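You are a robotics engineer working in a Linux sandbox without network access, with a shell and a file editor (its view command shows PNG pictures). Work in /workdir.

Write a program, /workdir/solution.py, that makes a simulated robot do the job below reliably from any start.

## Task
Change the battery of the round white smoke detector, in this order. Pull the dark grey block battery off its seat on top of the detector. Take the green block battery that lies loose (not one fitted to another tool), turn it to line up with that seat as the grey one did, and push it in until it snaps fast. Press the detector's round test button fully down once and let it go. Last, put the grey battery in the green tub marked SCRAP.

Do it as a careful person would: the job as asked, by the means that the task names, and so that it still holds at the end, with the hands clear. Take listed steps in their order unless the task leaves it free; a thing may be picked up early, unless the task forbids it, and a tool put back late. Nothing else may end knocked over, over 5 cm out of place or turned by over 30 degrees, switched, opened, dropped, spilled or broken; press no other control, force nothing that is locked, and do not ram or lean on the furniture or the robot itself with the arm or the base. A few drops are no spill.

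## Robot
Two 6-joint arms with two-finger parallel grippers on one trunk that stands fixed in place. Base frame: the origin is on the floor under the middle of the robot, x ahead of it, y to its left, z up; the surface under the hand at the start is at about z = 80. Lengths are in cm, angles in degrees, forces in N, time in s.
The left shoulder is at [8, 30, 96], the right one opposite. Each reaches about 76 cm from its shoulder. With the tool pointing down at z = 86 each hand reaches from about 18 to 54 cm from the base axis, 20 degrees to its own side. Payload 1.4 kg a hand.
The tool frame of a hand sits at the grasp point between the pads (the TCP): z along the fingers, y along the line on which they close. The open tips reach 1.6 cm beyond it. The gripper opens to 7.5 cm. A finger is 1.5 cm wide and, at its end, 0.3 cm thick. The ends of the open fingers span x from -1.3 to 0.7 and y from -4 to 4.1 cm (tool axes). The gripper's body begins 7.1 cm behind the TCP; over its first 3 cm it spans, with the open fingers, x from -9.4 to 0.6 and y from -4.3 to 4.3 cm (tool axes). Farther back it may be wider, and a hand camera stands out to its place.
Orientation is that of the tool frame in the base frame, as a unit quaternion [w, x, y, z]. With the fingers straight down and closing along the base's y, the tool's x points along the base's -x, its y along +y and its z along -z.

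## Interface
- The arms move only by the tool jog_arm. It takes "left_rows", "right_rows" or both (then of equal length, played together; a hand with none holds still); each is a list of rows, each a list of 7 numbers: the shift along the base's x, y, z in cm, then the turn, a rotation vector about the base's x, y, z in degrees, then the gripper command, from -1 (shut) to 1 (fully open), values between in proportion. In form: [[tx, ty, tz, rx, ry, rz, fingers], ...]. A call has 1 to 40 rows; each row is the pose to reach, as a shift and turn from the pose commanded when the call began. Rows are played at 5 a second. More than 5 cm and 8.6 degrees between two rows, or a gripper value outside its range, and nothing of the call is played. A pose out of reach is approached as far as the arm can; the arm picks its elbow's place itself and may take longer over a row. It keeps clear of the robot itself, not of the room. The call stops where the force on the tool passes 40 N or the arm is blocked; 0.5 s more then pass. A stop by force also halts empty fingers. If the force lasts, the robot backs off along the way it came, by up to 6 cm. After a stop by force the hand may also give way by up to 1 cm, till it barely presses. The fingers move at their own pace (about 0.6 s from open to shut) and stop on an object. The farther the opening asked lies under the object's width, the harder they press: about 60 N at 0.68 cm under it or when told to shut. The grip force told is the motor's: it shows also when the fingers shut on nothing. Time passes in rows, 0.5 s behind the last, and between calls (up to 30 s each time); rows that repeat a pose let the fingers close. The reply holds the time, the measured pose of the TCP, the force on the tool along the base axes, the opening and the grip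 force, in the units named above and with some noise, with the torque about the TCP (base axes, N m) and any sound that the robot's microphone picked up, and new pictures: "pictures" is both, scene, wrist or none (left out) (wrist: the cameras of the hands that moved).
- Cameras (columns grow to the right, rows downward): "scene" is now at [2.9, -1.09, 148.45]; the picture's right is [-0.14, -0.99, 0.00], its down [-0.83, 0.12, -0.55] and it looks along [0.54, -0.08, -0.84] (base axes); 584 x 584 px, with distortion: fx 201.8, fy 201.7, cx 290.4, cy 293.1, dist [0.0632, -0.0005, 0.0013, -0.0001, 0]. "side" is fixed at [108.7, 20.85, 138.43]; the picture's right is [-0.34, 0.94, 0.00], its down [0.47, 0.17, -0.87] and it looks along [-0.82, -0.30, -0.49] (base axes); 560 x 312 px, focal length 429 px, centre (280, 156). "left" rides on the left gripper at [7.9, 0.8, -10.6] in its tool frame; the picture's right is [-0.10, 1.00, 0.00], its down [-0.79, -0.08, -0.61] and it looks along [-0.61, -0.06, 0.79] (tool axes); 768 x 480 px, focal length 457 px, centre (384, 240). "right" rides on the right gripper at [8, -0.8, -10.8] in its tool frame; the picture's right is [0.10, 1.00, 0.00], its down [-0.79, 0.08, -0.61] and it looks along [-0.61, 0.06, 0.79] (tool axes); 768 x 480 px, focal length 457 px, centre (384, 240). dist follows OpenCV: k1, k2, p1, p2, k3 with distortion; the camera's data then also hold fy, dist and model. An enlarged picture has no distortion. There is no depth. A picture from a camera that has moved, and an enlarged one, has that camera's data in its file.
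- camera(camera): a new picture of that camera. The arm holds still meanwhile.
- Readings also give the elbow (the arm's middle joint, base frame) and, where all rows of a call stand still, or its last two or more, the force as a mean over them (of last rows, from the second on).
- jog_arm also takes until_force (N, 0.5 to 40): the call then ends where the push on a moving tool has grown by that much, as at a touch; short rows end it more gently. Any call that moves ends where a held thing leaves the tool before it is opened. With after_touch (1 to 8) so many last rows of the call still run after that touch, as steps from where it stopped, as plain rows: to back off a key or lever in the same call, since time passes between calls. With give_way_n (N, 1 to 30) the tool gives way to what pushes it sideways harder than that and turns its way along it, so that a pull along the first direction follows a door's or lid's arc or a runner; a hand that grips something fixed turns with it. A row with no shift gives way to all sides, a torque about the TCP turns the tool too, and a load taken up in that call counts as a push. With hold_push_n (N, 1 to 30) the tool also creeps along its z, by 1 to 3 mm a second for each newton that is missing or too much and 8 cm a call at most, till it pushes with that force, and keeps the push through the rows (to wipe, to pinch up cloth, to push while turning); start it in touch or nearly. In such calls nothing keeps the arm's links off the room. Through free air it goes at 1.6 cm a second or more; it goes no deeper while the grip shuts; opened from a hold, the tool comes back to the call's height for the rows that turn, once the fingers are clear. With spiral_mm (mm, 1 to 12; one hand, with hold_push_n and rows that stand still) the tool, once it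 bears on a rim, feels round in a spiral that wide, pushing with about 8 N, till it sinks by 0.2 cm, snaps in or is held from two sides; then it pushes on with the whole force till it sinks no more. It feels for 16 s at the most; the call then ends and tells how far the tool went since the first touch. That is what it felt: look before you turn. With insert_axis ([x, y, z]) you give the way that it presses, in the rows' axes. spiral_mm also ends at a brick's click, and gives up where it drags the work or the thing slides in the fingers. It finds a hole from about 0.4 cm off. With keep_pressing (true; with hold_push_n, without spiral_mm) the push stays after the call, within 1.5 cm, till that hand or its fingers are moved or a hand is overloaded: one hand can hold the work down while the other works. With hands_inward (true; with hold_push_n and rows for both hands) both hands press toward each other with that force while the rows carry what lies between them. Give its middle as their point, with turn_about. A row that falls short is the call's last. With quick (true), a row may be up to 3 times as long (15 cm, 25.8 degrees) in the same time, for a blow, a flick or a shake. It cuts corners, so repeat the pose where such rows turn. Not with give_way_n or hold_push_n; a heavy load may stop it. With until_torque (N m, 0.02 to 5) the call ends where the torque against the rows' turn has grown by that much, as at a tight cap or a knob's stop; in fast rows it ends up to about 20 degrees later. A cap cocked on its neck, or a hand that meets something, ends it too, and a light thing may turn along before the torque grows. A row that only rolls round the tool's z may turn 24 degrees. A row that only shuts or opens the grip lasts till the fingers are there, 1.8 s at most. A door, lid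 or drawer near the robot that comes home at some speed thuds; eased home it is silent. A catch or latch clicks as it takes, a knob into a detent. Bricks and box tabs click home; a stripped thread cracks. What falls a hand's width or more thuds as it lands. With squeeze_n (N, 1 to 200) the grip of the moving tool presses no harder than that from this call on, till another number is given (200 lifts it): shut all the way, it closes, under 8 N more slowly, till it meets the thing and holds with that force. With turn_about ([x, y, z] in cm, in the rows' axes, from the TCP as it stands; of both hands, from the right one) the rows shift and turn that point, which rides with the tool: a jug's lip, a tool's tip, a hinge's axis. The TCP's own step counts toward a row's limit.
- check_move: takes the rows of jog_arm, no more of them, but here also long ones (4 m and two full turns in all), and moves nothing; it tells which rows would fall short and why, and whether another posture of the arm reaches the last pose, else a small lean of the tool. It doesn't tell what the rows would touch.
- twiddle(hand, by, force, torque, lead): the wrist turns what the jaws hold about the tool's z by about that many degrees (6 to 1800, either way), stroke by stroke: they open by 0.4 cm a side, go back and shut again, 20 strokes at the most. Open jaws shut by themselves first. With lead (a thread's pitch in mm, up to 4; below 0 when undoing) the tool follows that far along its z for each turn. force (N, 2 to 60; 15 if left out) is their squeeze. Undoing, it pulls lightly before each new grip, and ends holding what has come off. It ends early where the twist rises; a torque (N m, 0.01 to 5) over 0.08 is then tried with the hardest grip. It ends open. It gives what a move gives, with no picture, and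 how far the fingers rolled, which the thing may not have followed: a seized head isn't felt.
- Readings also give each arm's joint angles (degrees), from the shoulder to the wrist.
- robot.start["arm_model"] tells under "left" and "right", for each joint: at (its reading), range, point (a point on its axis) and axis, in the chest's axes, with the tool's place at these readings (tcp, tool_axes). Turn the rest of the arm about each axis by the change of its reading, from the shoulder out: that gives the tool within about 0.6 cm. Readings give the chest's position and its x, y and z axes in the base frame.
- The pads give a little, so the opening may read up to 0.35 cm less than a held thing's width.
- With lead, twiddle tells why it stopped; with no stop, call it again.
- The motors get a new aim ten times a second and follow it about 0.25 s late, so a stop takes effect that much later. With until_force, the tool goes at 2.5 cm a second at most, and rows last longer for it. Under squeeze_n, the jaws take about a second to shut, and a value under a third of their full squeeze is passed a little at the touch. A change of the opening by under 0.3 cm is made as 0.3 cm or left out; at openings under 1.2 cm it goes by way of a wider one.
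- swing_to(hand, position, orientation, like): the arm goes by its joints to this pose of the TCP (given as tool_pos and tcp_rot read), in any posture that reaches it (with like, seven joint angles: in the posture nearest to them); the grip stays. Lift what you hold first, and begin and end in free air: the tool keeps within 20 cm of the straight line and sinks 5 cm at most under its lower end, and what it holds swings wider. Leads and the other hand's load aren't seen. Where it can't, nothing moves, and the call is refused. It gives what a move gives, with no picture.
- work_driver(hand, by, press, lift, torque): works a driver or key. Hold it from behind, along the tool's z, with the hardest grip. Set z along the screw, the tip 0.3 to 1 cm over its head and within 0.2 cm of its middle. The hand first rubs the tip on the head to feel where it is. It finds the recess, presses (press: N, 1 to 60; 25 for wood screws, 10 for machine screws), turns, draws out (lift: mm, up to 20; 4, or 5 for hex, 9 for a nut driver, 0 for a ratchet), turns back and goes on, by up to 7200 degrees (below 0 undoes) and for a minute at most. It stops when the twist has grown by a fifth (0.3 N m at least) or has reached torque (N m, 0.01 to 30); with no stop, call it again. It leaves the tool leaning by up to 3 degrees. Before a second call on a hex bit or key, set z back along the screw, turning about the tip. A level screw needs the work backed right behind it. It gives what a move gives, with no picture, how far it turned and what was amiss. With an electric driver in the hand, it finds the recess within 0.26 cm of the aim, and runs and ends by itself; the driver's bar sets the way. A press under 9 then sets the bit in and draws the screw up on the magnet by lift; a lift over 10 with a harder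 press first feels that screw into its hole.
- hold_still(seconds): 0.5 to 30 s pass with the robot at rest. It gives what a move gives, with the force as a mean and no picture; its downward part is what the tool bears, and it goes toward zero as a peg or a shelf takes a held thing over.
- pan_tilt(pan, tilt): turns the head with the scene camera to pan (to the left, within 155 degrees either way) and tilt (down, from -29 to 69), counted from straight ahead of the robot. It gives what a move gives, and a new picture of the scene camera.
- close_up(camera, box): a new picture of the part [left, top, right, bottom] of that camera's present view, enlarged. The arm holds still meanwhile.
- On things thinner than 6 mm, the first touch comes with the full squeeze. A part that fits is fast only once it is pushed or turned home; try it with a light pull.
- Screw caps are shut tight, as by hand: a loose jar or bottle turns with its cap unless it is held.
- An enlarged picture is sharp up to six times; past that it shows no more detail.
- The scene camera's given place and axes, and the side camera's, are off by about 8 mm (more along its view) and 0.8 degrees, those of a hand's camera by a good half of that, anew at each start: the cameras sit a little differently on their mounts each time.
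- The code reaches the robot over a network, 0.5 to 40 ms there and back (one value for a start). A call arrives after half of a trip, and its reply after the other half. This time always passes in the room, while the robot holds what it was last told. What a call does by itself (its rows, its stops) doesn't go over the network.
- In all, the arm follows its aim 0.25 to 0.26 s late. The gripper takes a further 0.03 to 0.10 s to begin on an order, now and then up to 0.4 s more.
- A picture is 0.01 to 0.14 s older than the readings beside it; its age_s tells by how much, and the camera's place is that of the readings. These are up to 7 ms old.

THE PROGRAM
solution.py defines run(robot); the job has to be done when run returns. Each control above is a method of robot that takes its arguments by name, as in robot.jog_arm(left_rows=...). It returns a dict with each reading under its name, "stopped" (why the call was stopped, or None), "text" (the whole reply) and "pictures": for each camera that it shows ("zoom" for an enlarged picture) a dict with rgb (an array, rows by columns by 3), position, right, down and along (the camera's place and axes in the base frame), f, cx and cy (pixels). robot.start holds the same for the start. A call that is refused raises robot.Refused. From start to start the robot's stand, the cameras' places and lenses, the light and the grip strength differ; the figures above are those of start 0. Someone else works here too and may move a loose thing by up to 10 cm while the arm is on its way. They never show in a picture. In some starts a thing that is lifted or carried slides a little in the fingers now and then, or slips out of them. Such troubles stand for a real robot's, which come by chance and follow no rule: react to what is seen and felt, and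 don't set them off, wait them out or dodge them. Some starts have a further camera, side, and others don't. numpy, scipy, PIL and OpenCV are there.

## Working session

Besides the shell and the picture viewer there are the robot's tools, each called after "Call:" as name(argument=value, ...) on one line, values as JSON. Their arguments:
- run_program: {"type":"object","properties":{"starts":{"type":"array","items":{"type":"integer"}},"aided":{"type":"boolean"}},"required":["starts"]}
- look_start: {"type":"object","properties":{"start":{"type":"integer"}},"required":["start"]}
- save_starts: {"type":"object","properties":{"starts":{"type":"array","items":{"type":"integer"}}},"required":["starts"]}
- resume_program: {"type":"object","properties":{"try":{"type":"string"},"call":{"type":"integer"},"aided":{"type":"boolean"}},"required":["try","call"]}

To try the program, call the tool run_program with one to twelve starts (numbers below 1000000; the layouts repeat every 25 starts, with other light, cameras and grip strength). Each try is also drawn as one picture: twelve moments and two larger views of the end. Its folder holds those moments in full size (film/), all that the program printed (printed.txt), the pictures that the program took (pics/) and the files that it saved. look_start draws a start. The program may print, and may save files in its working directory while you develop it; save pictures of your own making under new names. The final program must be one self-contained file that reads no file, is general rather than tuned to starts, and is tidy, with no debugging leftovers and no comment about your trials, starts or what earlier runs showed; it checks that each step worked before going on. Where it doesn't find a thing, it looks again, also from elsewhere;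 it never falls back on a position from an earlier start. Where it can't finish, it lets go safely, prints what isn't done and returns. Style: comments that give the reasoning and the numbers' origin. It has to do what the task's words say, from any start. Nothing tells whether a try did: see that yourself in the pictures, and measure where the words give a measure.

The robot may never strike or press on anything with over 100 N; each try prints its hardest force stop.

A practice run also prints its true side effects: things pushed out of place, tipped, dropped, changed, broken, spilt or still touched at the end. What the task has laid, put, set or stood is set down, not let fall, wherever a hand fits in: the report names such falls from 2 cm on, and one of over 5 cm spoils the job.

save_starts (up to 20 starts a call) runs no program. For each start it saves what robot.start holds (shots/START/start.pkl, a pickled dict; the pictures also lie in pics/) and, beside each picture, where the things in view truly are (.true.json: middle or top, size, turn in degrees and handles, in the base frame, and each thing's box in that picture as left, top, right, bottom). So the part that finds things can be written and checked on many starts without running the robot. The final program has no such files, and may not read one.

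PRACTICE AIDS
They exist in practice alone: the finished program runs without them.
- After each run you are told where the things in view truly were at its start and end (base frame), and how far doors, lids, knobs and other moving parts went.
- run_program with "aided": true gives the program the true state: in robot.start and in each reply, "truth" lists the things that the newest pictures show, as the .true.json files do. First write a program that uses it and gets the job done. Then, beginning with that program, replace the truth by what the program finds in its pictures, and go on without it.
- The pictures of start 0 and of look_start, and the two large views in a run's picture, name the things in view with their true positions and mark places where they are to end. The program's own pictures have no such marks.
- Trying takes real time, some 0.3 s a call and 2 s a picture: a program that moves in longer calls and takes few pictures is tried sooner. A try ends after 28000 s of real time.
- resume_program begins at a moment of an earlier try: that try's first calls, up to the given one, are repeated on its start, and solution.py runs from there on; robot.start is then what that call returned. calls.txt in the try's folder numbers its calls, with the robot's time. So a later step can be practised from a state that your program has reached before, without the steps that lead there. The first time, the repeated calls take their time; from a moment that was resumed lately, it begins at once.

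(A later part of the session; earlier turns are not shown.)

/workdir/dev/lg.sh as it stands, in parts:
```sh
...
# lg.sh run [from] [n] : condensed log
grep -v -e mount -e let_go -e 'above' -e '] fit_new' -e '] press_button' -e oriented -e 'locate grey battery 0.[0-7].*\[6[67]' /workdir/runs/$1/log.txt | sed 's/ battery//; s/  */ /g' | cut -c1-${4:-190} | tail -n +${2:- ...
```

Call:
run_program(starts=[84,87,94,95,96,97], aided=true)

```text
start 84: the program ran to its end; ended at 410 s after 291 calls; force stops 0; side effects: none; picture: runs/064_start84/film.png
truly, at the start (base frame, cm): smoke detector middle [50.0, 0.0, 81.5], turned 0.0 degrees; smoke detector test button middle [50.0, -2.2, 83.4], slid to -0.0 (shut 0.0, open 0.4); grey block battery middle [50.0, 2.0, 83.9], turned 0.0 degrees; green offcut tub middle [52.0, -28.0, 83.5], turned -90.0 degrees; pipe offcut middle [49.2, -31.0, 81.1], turned -81.0 degrees; pipe offcut middle [49.2, -24.0, 81.1], turned -90.0 degrees; pipe offcut middle [52.2, -30.9, 81.1], turned -63.0 degrees; pipe offcut middle [52.2, -23.9, 81.1], turned -72.0 degrees; pipe offcut middle [55.2, -23.9, 81.1], turned -54.0 degrees; green block battery middle [50.0, 13.0, 80.8], turned 0.0 degrees; fixing batten middle [68.0, 27.0, 82.2], turned -90.0 degrees; skirting sample middle [67.5, -26.0, 85.9], turned -90.0 degrees; oak moulding middle [67.0, -49.0, 84.0], turned -90.0 degrees; proud nail middle [68.0, 2.0, 87.3], slid to 0.0 (shut 0.0, open 1.6); stud offcut middle [68.0, 2.0, 83.1], turned -90.0 degrees; dowel joint block middle [81.0, -30.0, 82.0], turned -90.0 degrees
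truly, at the end (base frame, cm): smoke detector middle [50.0, 0.0, 81.5], turned 0.0 degrees; smoke detector test button middle [50.0, -2.2, 83.4], slid to -0.0 (shut 0.0, open 0.4); grey block battery middle [56.9, -28.9, 81.2], turned 0.0 degrees; green offcut tub middle [53.6, -27.5, 83.5], turned -92.0 degrees; pipe offcut middle [50.3, -30.5, 81.2], turned -83.0 degrees; pipe offcut middle [47.8, -23.6, 81.2], turned -92.0 degrees; pipe offcut middle [52.6, -31.0, 81.2], turned -65.0 degrees; pipe offcut middle [53.0, -24.8, 81.1], turned -73.0 degrees; pipe offcut middle [58.4, -21.8, 81.2], turned -56.0 degrees; green block battery middle [50.0, 13.0, 80.8], turned 0.0 degrees; oak moulding middle [67.0, -49.0, 84.0], turned -90.0 degrees; middle screw head middle [68.0, 27.0, 86.6], turned to -0.0 degrees (shut 0.0, open 360.0); skirting sample middle [67.5, -26.0, 85.9], turned -90.0 degrees; middle screw middle [68.0, 27.0, 85.3], slid to -0.0 (shut 0.0, open 2.2); fixing batten middle [68.0, 27.0, 82.2], turned -90.0 degrees
truly, parts that move: smoke detector test button slides from 0 (shut) to 4 (open) mm: -0 at the start, -0 to -0 on the way, -0 at the end; proud nail slides from 0 (shut) to 16 (open) mm: 0 at the start, 0 to 0 on the way, 0 at the end; left screw head turns from 0 (shut) to 360 (open) degrees: -0 at the start, -0 to -0 on the way, -0 at the end; middle screw head turns from 0 (shut) to 360 (open) degrees: -0 at the start, -0 to -0 on the way, -0 at the end; sunk screw head turns from 0 (shut) to 360 (open) degrees: -0 at the start, -0 to -0 on the way, -0 at the end; middle screw slides from 0 (shut) to 22 (open) mm: -0 at the start, -0 to -0 on the way, -0 at the end; left screw slides from 0 (shut) to 22 (open) mm: -0 at the start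, -0 to -0 on the way, -0 at the end; fluted dowel slides from 0 (shut) to 25 (open) mm: 0 at the start, 0 to 0 on the way, 0 at the end
--- DROPPED at -1.7 7.0 [50.8, -19.3, 81.7] y3.0 t90
--- OK [55.6, -29.1, 81.7] y90.0 t90
setback: the grey battery is not where it was
setback: the grey battery is not where it was
--- DROPPED at -1.8 7.1 [51.3, -21.1, 81.2] y101.0 t0
setback: the grey battery is not where it was
--- OK [56.5, -28.6, 81.2] y87.0 t0
--- DROPPED at -2.0 7.7 [51.8, -21.5, 82.2] y-75.0 t152
--- OK [56.9, -28.9, 81.2] y0.0 t180

start 87: the program ran to its end; ended at 256 s after 162 calls; force stops 0; side effects: old cell was dropped, not set down; grey block battery was let fall 10 cm into its place; picture: runs/064_start87/film.png
truly, at the start (base frame, cm): smoke detector middle [50.0, 10.0, 81.5], turned 0.0 degrees; smoke detector test button middle [50.0, 7.8, 83.4], slid to -0.0 (shut 0.0, open 0.4); grey block battery middle [50.0, 12.0, 83.9], turned 0.0 degrees; green offcut tub middle [52.0, -18.0, 83.5], turned -90.0 degrees; pipe offcut middle [49.2, -21.0, 81.1], turned -81.0 degrees; green block battery middle [50.0, 23.0, 80.8], turned 0.0 degrees; pipe offcut middle [52.2, -20.9, 81.1], turned -63.0 degrees; pipe offcut middle [49.2, -14.0, 81.1], turned -90.0 degrees; pipe offcut middle [52.2, -13.9, 81.1], turned -72.0 degrees; pipe offcut middle [55.2, -13.9, 81.1], turned -54.0 degrees; oak moulding middle [67.0, -39.0, 84.0], turned -90.0 degrees; fixing batten middle [68.0, 37.0, 82.2], turned -90.0 degrees; skirting sample middle [67.5, -16.0, 85.9], turned -90.0 degrees; stud offcut middle [68.0, 12.0, 83.1], turned -90.0 degrees; claw hammer middle [80.8, 31.3, 81.6], turned -90.0 degrees; fluted dowel middle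 [81.0, -20.0, 85.2], slid to 0.0 (shut 0.0, open 2.5)
truly, at the end (base frame, cm): smoke detector middle [50.1, 10.1, 81.5], turned 0.0 degrees; smoke detector test button middle [50.1, 7.9, 83.4], slid to -0.0 (shut 0.0, open 0.4); grey block battery middle [51.4, -9.1, 81.9], turned 2.0 degrees; green offcut tub middle [52.0, -16.4, 83.5], turned -90.0 degrees; pipe offcut middle [51.8, -12.9, 81.1], turned -72.0 degrees; pipe offcut middle [49.2, -12.9, 81.1], turned -90.0 degrees; pipe offcut middle [55.2, -12.8, 81.2], turned -55.0 degrees; pipe offcut middle [51.9, -19.7, 81.2], turned -63.0 degrees; pipe offcut middle [49.1, -19.7, 81.2], turned -81.0 degrees; skirting sample middle [67.5, -16.0, 85.9], turned -90.0 degrees; proud nail middle [68.0, 12.0, 87.3], slid to 0.0 (shut 0.0, open 1.6); stud offcut middle [68.0, 12.0, 83.1], turned -90.0 degrees; green block battery middle [50.0, 23.0, 80.8], turned 0.0 degrees; dark floorboard offcut middle [80.0, -2.0, 81.1], turned -90.0 degrees; fluted dowel middle [81.0, -20.0, 85.2], slid to 0.0 (shut 0.0, open 2.5); dowel joint block middle [81.0, -20.0, 82.0], turned -90.0 degrees
truly, parts that move: smoke detector test button slides from 0 (shut) to 4 (open) mm: -0 at the start, -0 to -0 on the way, -0 at the end; fluted dowel slides from 0 (shut) to 25 (open) mm: 0 at the start, 0 to 0 on the way, 0 at the end; glue gun trigger slides from 0 (shut) to 12 (open) mm: -0 at the start, -0 to -0 on the way, -0 at the end; middle screw head turns from 0 (shut) to 360 (open) degrees: -0 at the start, -0 to -0 on the way, -0 at the end; left screw head turns from 0 (shut) to 360 (open) degrees: -0 at the start, -0 to -0 on the way, -0 at the end; sunk screw head turns from 0 (shut) to 360 (open) degrees: -0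 at the start, -0 to -0 on the way, -0 at the end; middle screw slides from 0 (shut) to 22 (open) mm: -0 at the start, -0 to -0 on the way, -0 at the end; proud nail slides from 0 (shut) to 16 (open) mm: 0 at the start, 0 to 0 on the way, 0 at the end
--- DROPPED at -1.5 6.4 [51.1, -9.5, 81.7] y5.0 t90
setback: the grey battery is not where it was
setback: the grey battery lies otherwise than expected
setback: the grey battery lies otherwise than expected
setback: the grey battery lies otherwise than expected
setback: the grey battery is not where it was
setback: the grey battery lies otherwise than expected
setback: the grey battery is not where it was
setback: the grey battery lies otherwise than expected
GAVE UP

start 94: the program ran to its end; ended at 185 s after 141 calls; force stops 0; side effects: old cell was dropped, not set down; grey block battery was let fall 10 cm into its place; picture: runs/064_start94/film.png
truly, at the start (base frame, cm): smoke detector middle [50.0, 5.0, 81.5], turned 0.0 degrees; smoke detector test button middle [50.0, 2.8, 83.4], slid to -0.0 (shut 0.0, open 0.4); grey block battery middle [50.0, 7.0, 83.9], turned 0.0 degrees; green offcut tub middle [52.0, -23.0, 83.5], turned -90.0 degrees; pipe offcut middle [49.2, -26.0, 81.1], turned -81.0 degrees; pipe offcut middle [52.2, -25.9, 81.1], turned -63.0 degrees; pipe offcut middle [49.2, -19.0, 81.1], turned -90.0 degrees; green block battery middle [50.0, 18.0, 80.8], turned 0.0 degrees; pipe offcut middle [52.2, -18.9, 81.1], turned -72.0 degrees; pipe offcut middle [55.2, -18.9, 81.1], turned -54.0 degrees; fixing batten middle [68.0, 32.0, 82.2], turned -90.0 degrees; skirting sample middle [67.5, -21.0, 85.9], turned -90.0 degrees; oak moulding middle [67.0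, -44.0, 84.0], turned -90.0 degrees; proud nail middle [68.0, 7.0, 87.3], slid to 0.0 (shut 0.0, open 1.6); stud offcut middle [68.0, 7.0, 83.1], turned -90.0 degrees; claw hammer middle [80.8, 26.3, 81.6], turned -90.0 degrees
truly, at the end (base frame, cm): smoke detector middle [50.1, 5.0, 81.5], turned -1.0 degrees; smoke detector test button middle [50.1, 2.8, 83.4], slid to -0.0 (shut 0.0, open 0.4); grey block battery middle [54.9, -23.2, 81.2], turned -1.0 degrees; green offcut tub middle [52.1, -22.9, 83.5], turned -90.0 degrees; pipe offcut middle [46.6, -26.5, 81.2], turned -80.0 degrees; pipe offcut middle [48.8, -27.1, 81.2], turned -76.0 degrees; pipe offcut middle [49.2, -18.9, 81.2], turned -90.0 degrees; green block battery middle [50.0, 18.0, 80.8], turned 0.0 degrees; pipe offcut middle [51.9, -18.6, 81.2], turned -71.0 degrees; pipe offcut middle [55.2, -18.4, 81.1], turned -51.0 degrees; oak moulding middle [67.0, -44.0, 84.0], turned -90.0 degrees; fixing batten middle [68.0, 32.0, 82.2], turned -90.0 degrees; sunk screw head middle [68.0, 22.0, 84.4], turned to -0.0 degrees (shut 0.0, open 360.0); skirting sample middle [67.5, -21.0, 85.9], turned -90.0 degrees
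truly, parts that move: smoke detector test button slides from 0 (shut) to 4 (open) mm: -0 at the start, -0 to -0 on the way, -0 at the end; proud nail slides from 0 (shut) to 16 (open) mm: 0 at the start, 0 to 0 on the way, 0 at the end; fluted dowel slides from 0 (shut) to 25 (open) mm: 0 at the start, 0 to 0 on the way, 0 at the end; left screw head turns from 0 (shut) to 360 (open) degrees: -0 at the start, -0 to -0 on the way, -0 at the end; middle screw head turns from 0 (shut) to 360 (open) degrees: -0 at the start, -0 to -0 on the way, -0 at the end; sunk screw head turns from 0 (shut) to 360 (open) degrees: -0 at the start, -0 to -0 on the way, -0 at the end; middle screw slides from 0 (shut) to 22 (open) mm: -0 at the start, -0 to -0 on the way, -0 at the end; left screw slides from 0 (shut) to 22 (open) mm: -0 at the start, -0 to -0 on the way, -0 at the end
--- DROPPED at 1.3 0.0 [53.8, -23.1, 81.2] y-14.0 t0
--- OK [54.9, -23.2, 81.2] y-1.0 t0
setback: no posture of the arm reaches there
setback: no posture of the arm reaches there
setback: no posture of the arm reaches there
setback: no posture of the arm reaches there
setback: no posture of the arm reaches there
GAVE UP

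start 95: the program ran to its end; ended at 425 s after 287 calls; force stops 0; side effects: old cell was dropped, not set down; grey block battery was let fall 10 cm into its place; picture: runs/064_start95/film.png
truly, at the start (base frame, cm): smoke detector middle [50.0, 10.0, 81.5], turned 0.0 degrees; smoke detector test button middle [50.0, 7.8, 83.4], slid to -0.0 (shut 0.0, open 0.4); grey block battery middle [50.0, 12.0, 83.9], turned 0.0 degrees; green offcut tub middle [52.0, -18.0, 83.5], turned -90.0 degrees; green block battery middle [50.0, 23.0, 80.8], turned 0.0 degrees; pipe offcut middle [49.2, -21.0, 81.1], turned -81.0 degrees; pipe offcut middle [52.2, -20.9, 81.1], turned -63.0 degrees; pipe offcut middle [49.2, -14.0, 81.1], turned -90.0 degrees; pipe offcut middle [52.2, -13.9, 81.1], turned -72.0 degrees; pipe offcut middle [55.2, -13.9, 81.1], turned -54.0 degrees; fixing batten middle [68.0, 37.0, 82.2], turned -90.0 degrees; oak moulding middle [67.0, -39.0, 84.0], turned -90.0 degrees; skirting sample middle [67.5, -16.0, 85.9], turned -90.0 degrees; stud offcut middle [68.0, 12.0, 83.1], turned -90.0 degrees; claw hammer middle [80.8, 31.3, 81.6], turned -90.0 degrees; fluted dowel middle [81.0, -20.0, 85.2], slid to 0.0 (shut 0.0, open 2.5)
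truly, at the end (base frame, cm): smoke detector middle [50.1, 10.1, 81.5], turned 0.0 degrees; smoke detector test button middle [50.0, 7.9, 83.4], slid to -0.0 (shut 0.0, open 0.4); grey block battery middle [56.0, -17.1, 81.2], turned 1.0 degrees; green offcut tub middle [52.1, -17.7, 83.5], turned -89.0 degrees; green block battery middle [50.0, 23.0, 80.8], turned 0.0 degrees; pipe offcut middle [47.8, -21.1, 81.2], turned -79.0 degrees; pipe offcut middle [50.4, -22.3, 81.2], turned -58.0 degrees; pipe offcut middle [46.2, -13.9, 81.2], turned -89.0 degrees; middle screw head middle [68.0, 37.0, 86.6], turned to -0.0 degrees (shut 0.0, open 360.0); middle screw middle [68.0, 37.0, 85.3], slid to -0.0 (shut 0.0, open 2.2); oak moulding middle [67.0, -39.0, 84.0], turned -90.0 degrees; fixing batten middle [68.0, 37.0, 82.2], turned -90.0 degrees; sunk screw head middle [68.0, 27.0, 84.4], turned to -0.0 degrees (shut 0.0, open 360.0); pipe offcut middle [55.2, -12.1, 81.1], turned -70.0 degrees; pipe offcut middle [57.1, -12.4, 81.1], turned -66.0 degrees
truly, parts that move: smoke detector test button slides from 0 (shut) to 4 (open) mm: -0 at the start, -0 to -0 on the way, -0 at the end; fluted dowel slides from 0 (shut) to 25 (open) mm: 0 at the start, 0 to 0 on the way, 0 at the end; glue gun switch turns from -8 (shut) to 8 (open) degrees: -8 at the start, -8 to -8 on the way, -8 at the end; middle screw head turns from 0 (shut) to 360 (open) degrees: -0 at the start, -0 to -0 on the way, -0 at the end; left screw head turns from 0 (shut) to 360 (open) degrees: -0 at the start, -0 to -0 on the way, -0 at the end; sunk screw head turns from 0 (shut) to 360 (open) degrees: -0 at the start, -0 to -0 on the way, -0 at the end; middle screw slides from 0 (shut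) to 22 (open) mm: -0 at the start, -0 to -0 on the way, -0 at the end; proud nail slides from 0 (shut) to 16 (open) mm: 0 at the start, 0 to 0 on the way, 0 at the end
setback: the grey battery slipped out of the left hand
--- DROPPED at -1.5 6.5 [50.7, -12.5, 82.1] y15.0 t24
--- OK [55.6, -17.8, 81.2] y0.0 t0
--- DROPPED at 0.4 1.6 [52.6, -18.3, 81.2] y-58.0 t0
setback: the grey battery slipped out of the right hand
setback: the tub is not where it was
setback: the tub is not where it was
setback: the tub is not where it was
--- OK [54.1, -18.3, 81.2] y-89.0 t0
--- DROPPED at -1.8 7.1 [49.6, -10.4, 81.2] y-89.0 t0
--- OK [56.0, -17.1, 81.2] y1.0 t0

start 96: the program ran to its end; ended at 397 s after 274 calls; force stops 0; side effects: none; picture: runs/064_start96/film.png
truly, at the start (base frame, cm): smoke detector middle [50.0, 0.0, 81.5], turned 0.0 degrees; smoke detector test button middle [50.0, -2.2, 83.4], slid to -0.0 (shut 0.0, open 0.4); grey block battery middle [50.0, 2.0, 83.9], turned 0.0 degrees; green offcut tub middle [52.0, -28.0, 83.5], turned -90.0 degrees; pipe offcut middle [49.2, -31.0, 81.1], turned -81.0 degrees; pipe offcut middle [49.2, -24.0, 81.1], turned -90.0 degrees; pipe offcut middle [52.2, -30.9, 81.1], turned -63.0 degrees; pipe offcut middle [52.2, -23.9, 81.1], turned -72.0 degrees; pipe offcut middle [55.2, -23.9, 81.1], turned -54.0 degrees; green block battery middle [50.0, 13.0, 80.8], turned 0.0 degrees; fixing batten middle [68.0, 27.0, 82.2], turned -90.0 degrees; skirting sample middle [67.5, -26.0, 85.9], turned -90.0 degrees; oak moulding middle [67.0, -49.0, 84.0], turned -90.0 degrees; stud offcut middle [68.0, 2.0, 83.1], turned -90.0 degrees; dowel joint block middle [81.0, -30.0, 82.0], turned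 -90.0 degrees; claw hammer middle [80.8, 21.3, 81.6], turned -90.0 degrees
truly, at the end (base frame, cm): smoke detector middle [50.0, 0.1, 81.5], turned 0.0 degrees; smoke detector test button middle [50.0, -2.1, 83.4], slid to -0.0 (shut 0.0, open 0.4); grey block battery middle [60.4, -29.3, 81.2], turned 85.0 degrees; green offcut tub middle [56.3, -27.8, 83.5], turned -94.0 degrees; pipe offcut middle [52.5, -30.7, 81.2], turned -85.0 degrees; pipe offcut middle [55.5, -31.1, 81.2], turned -67.0 degrees; pipe offcut middle [52.6, -25.6, 81.2], turned -88.0 degrees; pipe offcut middle [55.4, -25.8, 81.2], turned -72.0 degrees; pipe offcut middle [59.7, -24.0, 81.1], turned -56.0 degrees; green block battery middle [50.0, 13.0, 80.8], turned 0.0 degrees; oak moulding middle [67.0, -49.0, 84.0], turned -90.0 degrees; fixing batten middle [68.0, 27.0, 82.2], turned -90.0 degrees; skirting sample middle [67.8, -26.0, 85.9], turned -91.0 degrees; sunk screw head middle [68.0, 17.0, 84.4], turned to -0.0 degrees (shut 0.0, open 360.0)
truly, parts that move: smoke detector test button slides from 0 (shut) to 4 (open) mm: -0 at the start, -0 to -0 on the way, -0 at the end; left screw head turns from 0 (shut) to 360 (open) degrees: -0 at the start, -0 to -0 on the way, -0 at the end; middle screw head turns from 0 (shut) to 360 (open) degrees: -0 at the start, -0 to -0 on the way, -0 at the end; sunk screw head turns from 0 (shut) to 360 (open) degrees: -0 at the start, -0 to -0 on the way, -0 at the end; middle screw slides from 0 (shut) to 22 (open) mm: -0 at the start, -0 to -0 on the way, -0 at the end; proud nail slides from 0 (shut) to 16 (open) mm: 0 at the start, 0 to 0 on the way, 0 at the end; left screw slides from 0 (shut) to 22 (open) mm: -0 at the start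, -0 to -0 on the way, -0 at the end; fluted dowel slides from 0 (shut) to 25 (open) mm: 0 at the start, 0 to 0 on the way, 0 at the end
--- DROPPED at -1.5 6.5 [50.2, -21.2, 81.8] y2.0 t34
setback: the right hand does not get to its place
setback: the right hand does not get to its place
setback: the grey battery is not where it was
setback: the grey battery is not where it was
--- OK [56.5, -29.0, 81.2] y89.0 t0
setback: the right hand does not get to its place
setback: the right hand does not get to its place
setback: the right hand does not get to its place
setback: no posture of the arm reaches there
setback: no posture of the arm reaches there
GAVE UP

start 97: the program ran to its end; ended at 416 s after 295 calls; force stops 0; side effects: old cell was dropped, not set down; grey block battery was let fall 9 cm into its place; picture: runs/064_start97/film.png
truly, at the start (base frame, cm): smoke detector middle [45.0, 5.0, 81.5], turned 0.0 degrees; smoke detector test button middle [45.0, 2.8, 83.4], slid to -0.0 (shut 0.0, open 0.4); grey block battery middle [45.0, 7.0, 83.9], turned 0.0 degrees; green offcut tub middle [47.0, -23.0, 83.5], turned -90.0 degrees; green block battery middle [45.0, 18.0, 80.8], turned 0.0 degrees; pipe offcut middle [44.2, -26.0, 81.1], turned -81.0 degrees; pipe offcut middle [47.2, -25.9, 81.1], turned -63.0 degrees; pipe offcut middle [44.2, -19.0, 81.1], turned -90.0 degrees; pipe offcut middle [47.2, -18.9, 81.1], turned -72.0 degrees; pipe offcut middle [50.2, -18.9, 81.1], turned -54.0 degrees; fixing batten middle [63.0, 32.0, 82.2], turned -90.0 degrees; sunk screw head middle [63.0, 22.0, 84.4], turned to -0.0 degrees (shut 0.0, open 360.0); proud nail middle [63.0, 7.0, 87.3], slid to 0.0 (shut 0.0, open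 1.6); stud offcut middle [63.0, 7.0, 83.1], turned -90.0 degrees; skirting sample middle [62.5, -21.0, 85.9], turned -90.0 degrees; oak moulding middle [62.0, -44.0, 84.0], turned -90.0 degrees
truly, at the end (base frame, cm): smoke detector middle [45.0, 5.0, 81.5], turned 0.0 degrees; smoke detector test button middle [45.0, 2.8, 83.4], slid to -0.0 (shut 0.0, open 0.4); grey block battery middle [50.2, -19.8, 81.2], turned 180.0 degrees; green offcut tub middle [47.0, -20.5, 83.5], turned -90.0 degrees; pipe offcut middle [42.4, -24.2, 81.2], turned -81.0 degrees; pipe offcut middle [45.7, -24.6, 81.2], turned -64.0 degrees; green block battery middle [45.0, 18.0, 80.8], turned 0.0 degrees; pipe offcut middle [42.4, -17.1, 81.2], turned -93.0 degrees; pipe offcut middle [45.1, -16.6, 81.2], turned -93.0 degrees; middle screw head middle [63.0, 32.0, 86.6], turned to -0.0 degrees (shut 0.0, open 360.0); middle screw middle [63.0, 32.0, 85.3], slid to -0.0 (shut 0.0, open 2.2); oak moulding middle [62.0, -44.0, 84.0], turned -90.0 degrees; fixing batten middle [63.0, 32.0, 82.2], turned -90.0 degrees; pipe offcut middle [52.0, -14.4, 81.2], turned -89.0 degrees; sunk screw head middle [63.0, 22.0, 84.4], turned to -0.0 degrees (shut 0.0, open 360.0); skirting sample middle [62.5, -21.0, 85.9], turned -90.0 degrees
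truly, parts that move: smoke detector test button slides from 0 (shut) to 4 (open) mm: -0 at the start, -0 to -0 on the way, -0 at the end; sunk screw head turns from 0 (shut) to 360 (open) degrees: -0 at the start, -0 to -0 on the way, -0 at the end; proud nail slides from 0 (shut) to 16 (open) mm: 0 at the start, 0 to 0 on the way, 0 at the end; glue gun trigger slides from 0 (shut) to 12 (open) mm: -0 at the start, -0 to -0 on the way, -0 at the end; glue gun switch turns from -8 (shut) to 8 (open) degrees: -8 at the start, -8 to -8 on the way, -8 at the end; left screw head turns from 0 (shut) to 360 (open) degrees: -0 at the start, -0 to -0 on the way, -0 at the end; middle screw head turns from 0 (shut) to 360 (open) degrees: -0 at the start, -0 to -0 on the way, -0 at the end; middle screw slides from 0 (shut) to 22 (open) mm: -0 at the start, -0 to -0 on the way, -0 at the end
--- DROPPED at -1.2 5.6 [45.8, -14.4, 81.7] y5.0 t90
setback: the grey battery is not where it was
setback: the grey battery is not where it was
--- OK [49.6, -22.6, 81.7] y90.0 t90
--- DROPPED at 3.0 0.0 [48.0, -21.6, 81.9] y106.0 t161
--- OK [48.7, -20.1, 81.2] y94.0 t180
--- DROPPED at -1.0 5.1 [49.8, -15.3, 81.2] y93.0 t0
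--- OK [50.2, -19.8, 81.2] y180.0 t0
```

```bash
cd /workdir; f() { sed -n "/$2/,\$p" runs/064_start$1/log.txt | grep -e pry_plan -e find_in_tub -e 'locate scrap' -e '>>' -e 'fingers r .5.5' -e FAILED -e ' pick ' -e peer -e 'above scrap' -e 'align r' | sed 's/  */ /g; s/ d \[[^]]*\]//; s/locate scrap tub.*| true/tub/; s/the grey battery//; s/y-90.0 t0//' | cut -c1-130; }; echo 94; f 94 OK | head -8; echo 96; f 96 DROPPED | head -64
```

```text
94
[121 t167] >> --- OK [54.9, -23.2, 81.2] y-1.0 t0
[124 t167] above scrap tub 1.00/1.00 [ 52.75 -23.84 83.5 ] [-0. 0. -0.1] | true [52.1, -22.9, 83.5]  o030
[125 t167] peer_into_tub []
[125 t167] >> setback: no posture of the arm reaches there
[128 t167] above scrap tub 1.00/1.00 [ 52.74 -23.85 83.5 ] [-0. 0. -0.] | true [52.1, -22.9, 83.5]  o034
[129 t167] peer_into_tub []
[129 t167] >> setback: no posture of the arm reaches there
[132 t167] above scrap tub 1.00/1.00 [ 52.74 -23.84 83.5 ] [-0. 0. -0.] | true [52.1, -22.9, 83.5]  o038
96
[75 t104] >> --- DROPPED at -1.5 6.5 [50.2, -21.2, 81.8] y2.0 t34
[78 t104] above scrap tub 1.00/1.00 [ 51.74 -26.71 83.5 ] [-0. 0. 0.2] | true [52.0, -27.9, 83.5]  o017
[79 t104] peer_into_tub []
[81 t112] tub [52.0, -27.9, 83.5]  o019
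[81 t112] align right [-0.43 0.57 0.26] [ 0.2 -0.3 1.8]
[81 t112] find_in_tub True [ 49.72 -20.65 81.15] [50.2, -21.2, 81.8] y2.0 t34
[83 t116] pick ['right', '', (1, 1, 10, 10)]
[95 t130] FAILED settle r [ 50.71 -20.34 83.91] err [ 0.29 0.06 1.36 0.26 -1.1 -0.05] F [-4.5, -1.8, 9.7]
[95 t130] >> setback: the right hand does not get to its place
[101 t136] above scrap tub 1.00/1.00 [ 51.73 -26.61 83.5 ] [-0. 0. 0.] | true [52.0, -27.8, 83.5]  o030
[102 t136] peer_into_tub []
[104 t143] tub [52.0, -27.8, 83.5]  o032
[104 t143] align right [-0.53 0.54 0.24] [ 0.3 -0.8 1.8]
[104 t143] find_in_tub True [ 49.75 -20.76 81.15] [50.2, -21.3, 81.2] y5.0 t0
[106 t148] pick ['right', '', (1, 1, 22, 10)]
[118 t161] FAILED settle r [ 49.98 -20.82 83.69] err [ 0.57 0.24 1.11 0.39 -1.76 0.08] F [0.6, -0.1, 11.3]
[118 t161] >> setback: the right hand does not get to its place
[124 t166] above scrap tub 1.00/1.00 [ 51.76 -26.6 83.5 ] [-0. 0. 0.] | true [52.0, -27.8, 83.5]  o039
[125 t166] peer_into_tub []
[127 t174] tub [52.0, -27.8, 83.5]  o041
[127 t174] align right [-0.62 0.55 0.2 ] [ 0.3 -1.2 1.8]
[127 t174] find_in_tub True [ 49.86 -20.74 81.15] [50.3, -21.3, 81.2] y5.0 t0
[129 t178] pick ['right', '', (0, -1, 22, 0)]
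[136 t190] >> setback:  is not where it was
[141 t196] above scrap tub 1.00/1.00 [ 51.78 -26.52 83.5 ] [0. 0. 0.1] | true [52.1, -27.7, 83.5]  o056
[142 t196] peer_into_tub []
[144 t204] tub [52.1, -27.7, 83.5]  o059
[144 t204] align right [-0.64 0.52 0.24] [ 0.4 -1.3 1.8]
[144 t204] find_in_tub True [ 49.8 -20.76 81.15] [50.3, -21.3, 81.2] y5.0 t0
[146 t209] pick ['right', '', (0, -1, 30, 0)]
[151 t219] >> setback:  is not where it was
[156 t226] above scrap tub 1.00/1.00 [ 51.78 -26.51 83.5 ] [-0. 0. 0.1] | true [52.1, -27.7, 83.5]  o074
[157 t226] peer_into_tub []
[159 t233] tub [52.1, -27.7, 83.5]  o076
[159 t233] align right [-0.66 0.51 0.23] [ 0.5 -1.4 1.8]
[159 t233] find_in_tub True [ 49.78 -20.6 81.15] [50.3, -21.3, 81.2] y5.0 t0
[161 t238] pick ['right', '', (0, 1, -8, 0)]
[176 t260] tub [52.1, -27.8, 83.5]  o087
[176 t260] align right [-0.41 0.58 0.1 ] [0. 0.3 1.8]
[191 t277] tub [52.1, -27.8, 83.5]  o088
[191 t277] align right [-0.47 0.53 0.16] [ 0.3 -0.1 1.8]
[193 t280] >> --- OK [56.5, -29.0, 81.2] y89.0 t0
[196 t280] above scrap tub 1.00/1.00 [ 51.79 -26.52 83.5 ] [0. 0. 0.1] | true [52.1, -27.8, 83.5]  o090
[197 t280] peer_into_tub []
[199 t288] tub [52.1, -27.8, 83.5]  o093
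[199 t288] align right [-0.58 0.52 0.22] [ 0.4 -0.6 1.8]
[199 t288] find_in_tub True [ 56.15 -28.64 81.15] [56.5, -29.0, 81.2] y89.0 t0
[201 t292] pick ['right', '', (0, -1, 22, -10)]
[214 t309] FAILED settle r [ 57. -28.02 83.92] err [ 0.44 0.18 1.17 0.2 -1.45 0.32] F [1.6, -0.8, 10.6]
[214 t309] >> setback: the right hand does not get to its place
[220 t315] above scrap tub 1.00/1.00 [ 53.34 -25.99 83.5 ] [-0. 0. -5.7] | true [53.6, -27.2, 83.5] y-96.0 t0 o108
[221 t315] peer_into_tub []
[223 t323] tub [53.6, -27.2, 83.5] y-96.0 t0 o111
[223 t323] align right [-0.63 0.48 0.25] [ 0.5 -0.8 1.8]
[223 t323] find_in_tub True [ 57.4 -28.53 81.15] [57.8, -28.9, 81.2] y84.0 t0
[225 t328] pick ['right', '', (0, 1, 22, -10)]
[236 t342] FAILED settle r [ 57.97 -28.02 83.95] err [ 0.23 0.18 1.2 0.29 -0.94 0.16] F [0.0, 1.6, 9.8]
[236 t342] >> setback: the right hand does not get to its place
[242 t350] above scrap tub 1.00/1.00 [ 54.57 -25.73 83.5 ] [ -0. 0. -10.] | true [54.8, -27.0, 83.5] y-100.0 t0 o123
[243 t350] peer_into_tub []
[245 t359] tub [54.8, -27.0, 83.5] y-100.0 t0 o126
[245 t359] align right [-0.67 0.46 0.25] [ 0.7 -1.1 1.8]
[245 t359] find_in_tub True [ 58.59 -28.54 81.15] [58.9, -28.9, 81.2] y80.0 t0
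[247 t365] pick ['right', '', (0, 1, 22, 0)]
```

```bash
cd /workdir; sed -n '/DROPPED/,$p' runs/064_start87/log.txt | grep -e pry_plan -e find_in_tub -e '>>' -e 'fingers r .5.5' -e FAILED -e ' pick ' -e 'locate grey.*\[[45]' -e 'above grey.* [01].[89]' | sed 's/  */ /g; s/ d \[[^]]*\]//; s/the grey battery//; s/locate grey battery/loc/' | cut -c1-120 | head -60
```

```text
[73 t103] >> --- DROPPED at -1.5 6.4 [51.1, -9.5, 81.7] y5.0 t90
[79 t110] loc 1.00/0.66 [51.85 -8.33 81.66] [89.5 3.2 5.7] | true [51.1, -9.5, 81.7] y5.0 t90 o020
[79 t110] loc 1.00/0.66 [51.85 -8.33 81.66] [89.4 3.1 5.7] | true [51.1, -9.5, 81.7] y5.0 t90 o021
[79 t110] loc 1.00/0.54 [51.78 -7.91 81.81] [-2.7 4.2 5.4] | true [51.1, -9.5, 81.7] y5.0 t90 o022
[79 t110] loc 1.00/0.54 [51.78 -7.92 81.79] [-3.3 4.2 5.3] | true [51.1, -9.5, 81.7] y5.0 t90 o023
[79 t110] find_in_tub True [51.86 -8.33 81.6 ] [51.1, -9.5, 81.7] y5.0 t90
[81 t114] pry_plan y [-0.01 0.95 0.31] z [ 0.42 0.28 -0.86]
[93 t131] fingers r [5.5] [50.97 -9.28 83.56] err F [-2.8, -0.7, 4.1] w 5.46
[101 t138] above grey battery 0.93/0.27 [50.94 -6.49 82.6 ] [ 63.4 72.8 -63.4] | true [51.4, -9.1, 81.9] y2.0 t40 o027
[103 t146] loc 0.95/1.00 [52.15 -7.99 81.84] [-15.4 -4.4 2.2] | true [51.4, -9.1, 81.9] y2.0 t40 o029
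[103 t146] loc 0.96/1.00 [52.16 -8.46 81.69] [89.7 1.1 3.2] | true [51.4, -9.1, 81.9] y2.0 t40 o030
[103 t146] loc 0.96/1.00 [52.15 -7.99 81.83] [-15.5 -4.3 2.3] | true [51.4, -9.1, 81.9] y2.0 t40 o031
[103 t146] loc 0.99/1.00 [52.17 -8.47 81.7 ] [89.5 1.3 3.4] | true [51.4, -9.1, 81.9] y2.0 t40 o032
[103 t146] find_in_tub True [52.17 -8.47 81.6 ] [51.4, -9.1, 81.9] y2.0 t40
[105 t151] pick ['right', '', (0, -1, 30, 0)]
[107 t156] loc 0.67/1.00 [51.81 -8.41 81.43] [89.8 1.9 2.4] | true [51.4, -9.1, 81.9] y2.0 t40 o034
[107 t156] loc 0.67/1.00 [51.74 -8.41 81.43] [90.1 9.9 4. ] | true [51.4, -9.1, 81.9] y2.0 t40 o035
[107 t156] loc 0.62/1.00 [51.84 -8.6 81.62] [-171.5 0.1 -3.8] | true [51.4, -9.1, 81.9] y2.0 t40 o036
[107 t156] loc 0.29/1.00 [53.27 -8.68 80.63] [70.4 69.8 70.6] | true [51.4, -9.1, 81.9] y2.0 t40 o037
[110 t161] loc 0.43/1.00 [51.78 -8.43 81.59] [89.9 1.7 2.8] | true [51.4, -9.1, 81.9] y2.0 t40 o038
[110 t161] loc 0.51/1.00 [51.73 -8.06 81.41] [90.3 11.3 6.2] | true [51.4, -9.1, 81.9] y2.0 t40 o039
[110 t161] loc 0.58/1.00 [51.8 -8.1 81.66] [179.9 1.6 2.8] | true [51.4, -9.1, 81.9] y2.0 t40 o040
[110 t161] loc 0.00/0.00 [47.81 -7.35 85.24] [56.6 70.2 87.8] | true [51.4, -9.1, 81.9] y2.0 t40 o041
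[110 t161] >> setback:  is not where it was
[118 t176] loc 0.95/1.00 [52.17 -8.01 81.78] [-16.4 -4.7 1.9] | true [51.4, -9.1, 81.9] y2.0 t40 o046
[118 t176] loc 0.97/1.00 [52.17 -8.02 81.77] [-16.6 -4.6 2. ] | true [51.4, -9.1, 81.9] y2.0 t40 o047
[118 t176] loc 0.86/1.00 [52.17 -8.51 81.64] [88.2 1.1 3.1] | true [51.4, -9.1, 81.9] y2.0 t40 o048
[118 t176] loc 0.88/1.00 [52.17 -8.51 81.66] [88.1 1.1 3.1] | true [51.4, -9.1, 81.9] y2.0 t40 o049
[118 t176] find_in_tub True [52.2 -8.04 81.15] [51.4, -9.1, 81.9] y2.0 t40
[120 t181] pick ['right', '', (0, -1, 40, 0)]
[123 t188] loc 0.62/1.00 [51.86 -7.85 81.66] [-1.3 -1. 1.3] | true [51.4, -9.1, 81.9] y2.0 t40 o051
[123 t188] loc 1.00/1.00 [51.8 -7.4 82.1] [-13.6 -0.8 2.2] | true [51.4, -9.1, 81.9] y2.0 t40 o052
[123 t188] loc 0.61/1.00 [51.82 -8.36 81.63] [92.1 4.5 3.4] | true [51.4, -9.1, 81.9] y2.0 t40 o053
[123 t188] loc 0.00/0.00 [ 53.53 -10.41 75.9 ] [ 6.7 69.9 -15.2] | true [51.4, -9.1, 81.9] y2.0 t40 o054
[123 t188] >> setback:  lies otherwise than expected
[123 t188] pick ['right', '', (0, -1, 30, 0)]
[126 t192] loc 0.47/1.00 [51.16 -6.39 79.52] [ 0.3 -0.6 2. ] | true [51.4, -9.1, 81.9] y2.0 t40 o055
[126 t192] loc 0.55/1.00 [51.5 -6.61 80.97] [-1.8 0.4 5.7] | true [51.4, -9.1, 81.9] y2.0 t40 o056
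[126 t192] loc 0.71/1.00 [51.24 -6.07 79.27] [99.8 7.9 2. ] | true [51.4, -9.1, 81.9] y2.0 t40 o057
[126 t192] loc 0.41/1.00 [52.61 -5.99 80.66] [-10.3 82.2 7.4] | true [51.4, -9.1, 81.9] y2.0 t40 o058
[126 t192] >> setback:  lies otherwise than expected
[126 t192] pick ['right', '', (0, -1, 40, 0)]
[129 t195] loc 0.65/1.00 [51.82 -8.44 81.7 ] [89.9 4.9 3.8] | true [51.4, -9.1, 81.9] y2.0 t40 o059
[129 t195] loc 0.65/1.00 [51.8 -8.42 81.69] [89.9 6.5 4.3] | true [51.4, -9.1, 81.9] y2.0 t40 o060
[129 t195] loc 1.00/1.00 [51.73 -7.39 82.49] [-175. -8. 1.9] | true [51.4, -9.1, 81.9] y2.0 t40 o061
[129 t195] loc 0.35/1.00 [52.63 -7.7 82.19] [52.5 84.7 82.3] | true [51.4, -9.1, 81.9] y2.0 t40 o062
[129 t195] >> setback:  lies otherwise than expected
[129 t195] pick ['right', '', (0, -1, 40, 0)]
[133 t199] loc 0.53/1.00 [51.04 -5.22 80.67] [179.6 7.5 -1.3] | true [51.4, -9.1, 81.9] y2.0 t40 o063
[133 t199] loc 0.55/1.00 [51.05 -5.26 80.62] [172.4 7.9 -1.5] | true [51.4, -9.1, 81.9] y2.0 t40 o064
[133 t199] loc 0.52/1.00 [50.88 -5.15 79.72] [-82.8 -4.1 9.3] | true [51.4, -9.1, 81.9] y2.0 t40 o065
[133 t199] loc 0.41/1.00 [52.95 -5.1 80.34] [-124.8 -24.8 -115.1] | true [51.4, -9.1, 81.9] y2.0 t40 o066
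[133 t199] >> setback:  is not where it was
[141 t214] loc 0.95/1.00 [52.18 -8.01 81.75] [-14.4 -6.2 1.8] | true [51.4, -9.1, 81.9] y2.0 t40 o071
[141 t214] loc 0.95/1.00 [52.18 -8.01 81.74] [-14.6 -6.1 1.8] | true [51.4, -9.1, 81.9] y2.0 t40 o072
[141 t214] loc 0.94/1.00 [52.2 -8.49 81.76] [88. -1. 4.7] | true [51.4, -9.1, 81.9] y2.0 t40 o073
[141 t214] loc 0.67/1.00 [53.48 -7.95 81.7 ] [-5.8 87.1 2.3] | true [51.4, -9.1, 81.9] y2.0 t40 o074
[141 t214] find_in_tub True [52.22 -8.03 81.15] [51.4, -9.1, 81.9] y2.0 t40
[143 t220] pick ['right', '', (0, -1, 40, 0)]
[146 t226] loc 0.64/1.00 [51.81 -8.23 81.83] [ 0.4 -1.1 0.8] | true [51.4, -9.1, 81.9] y2.0 t40 o076
```

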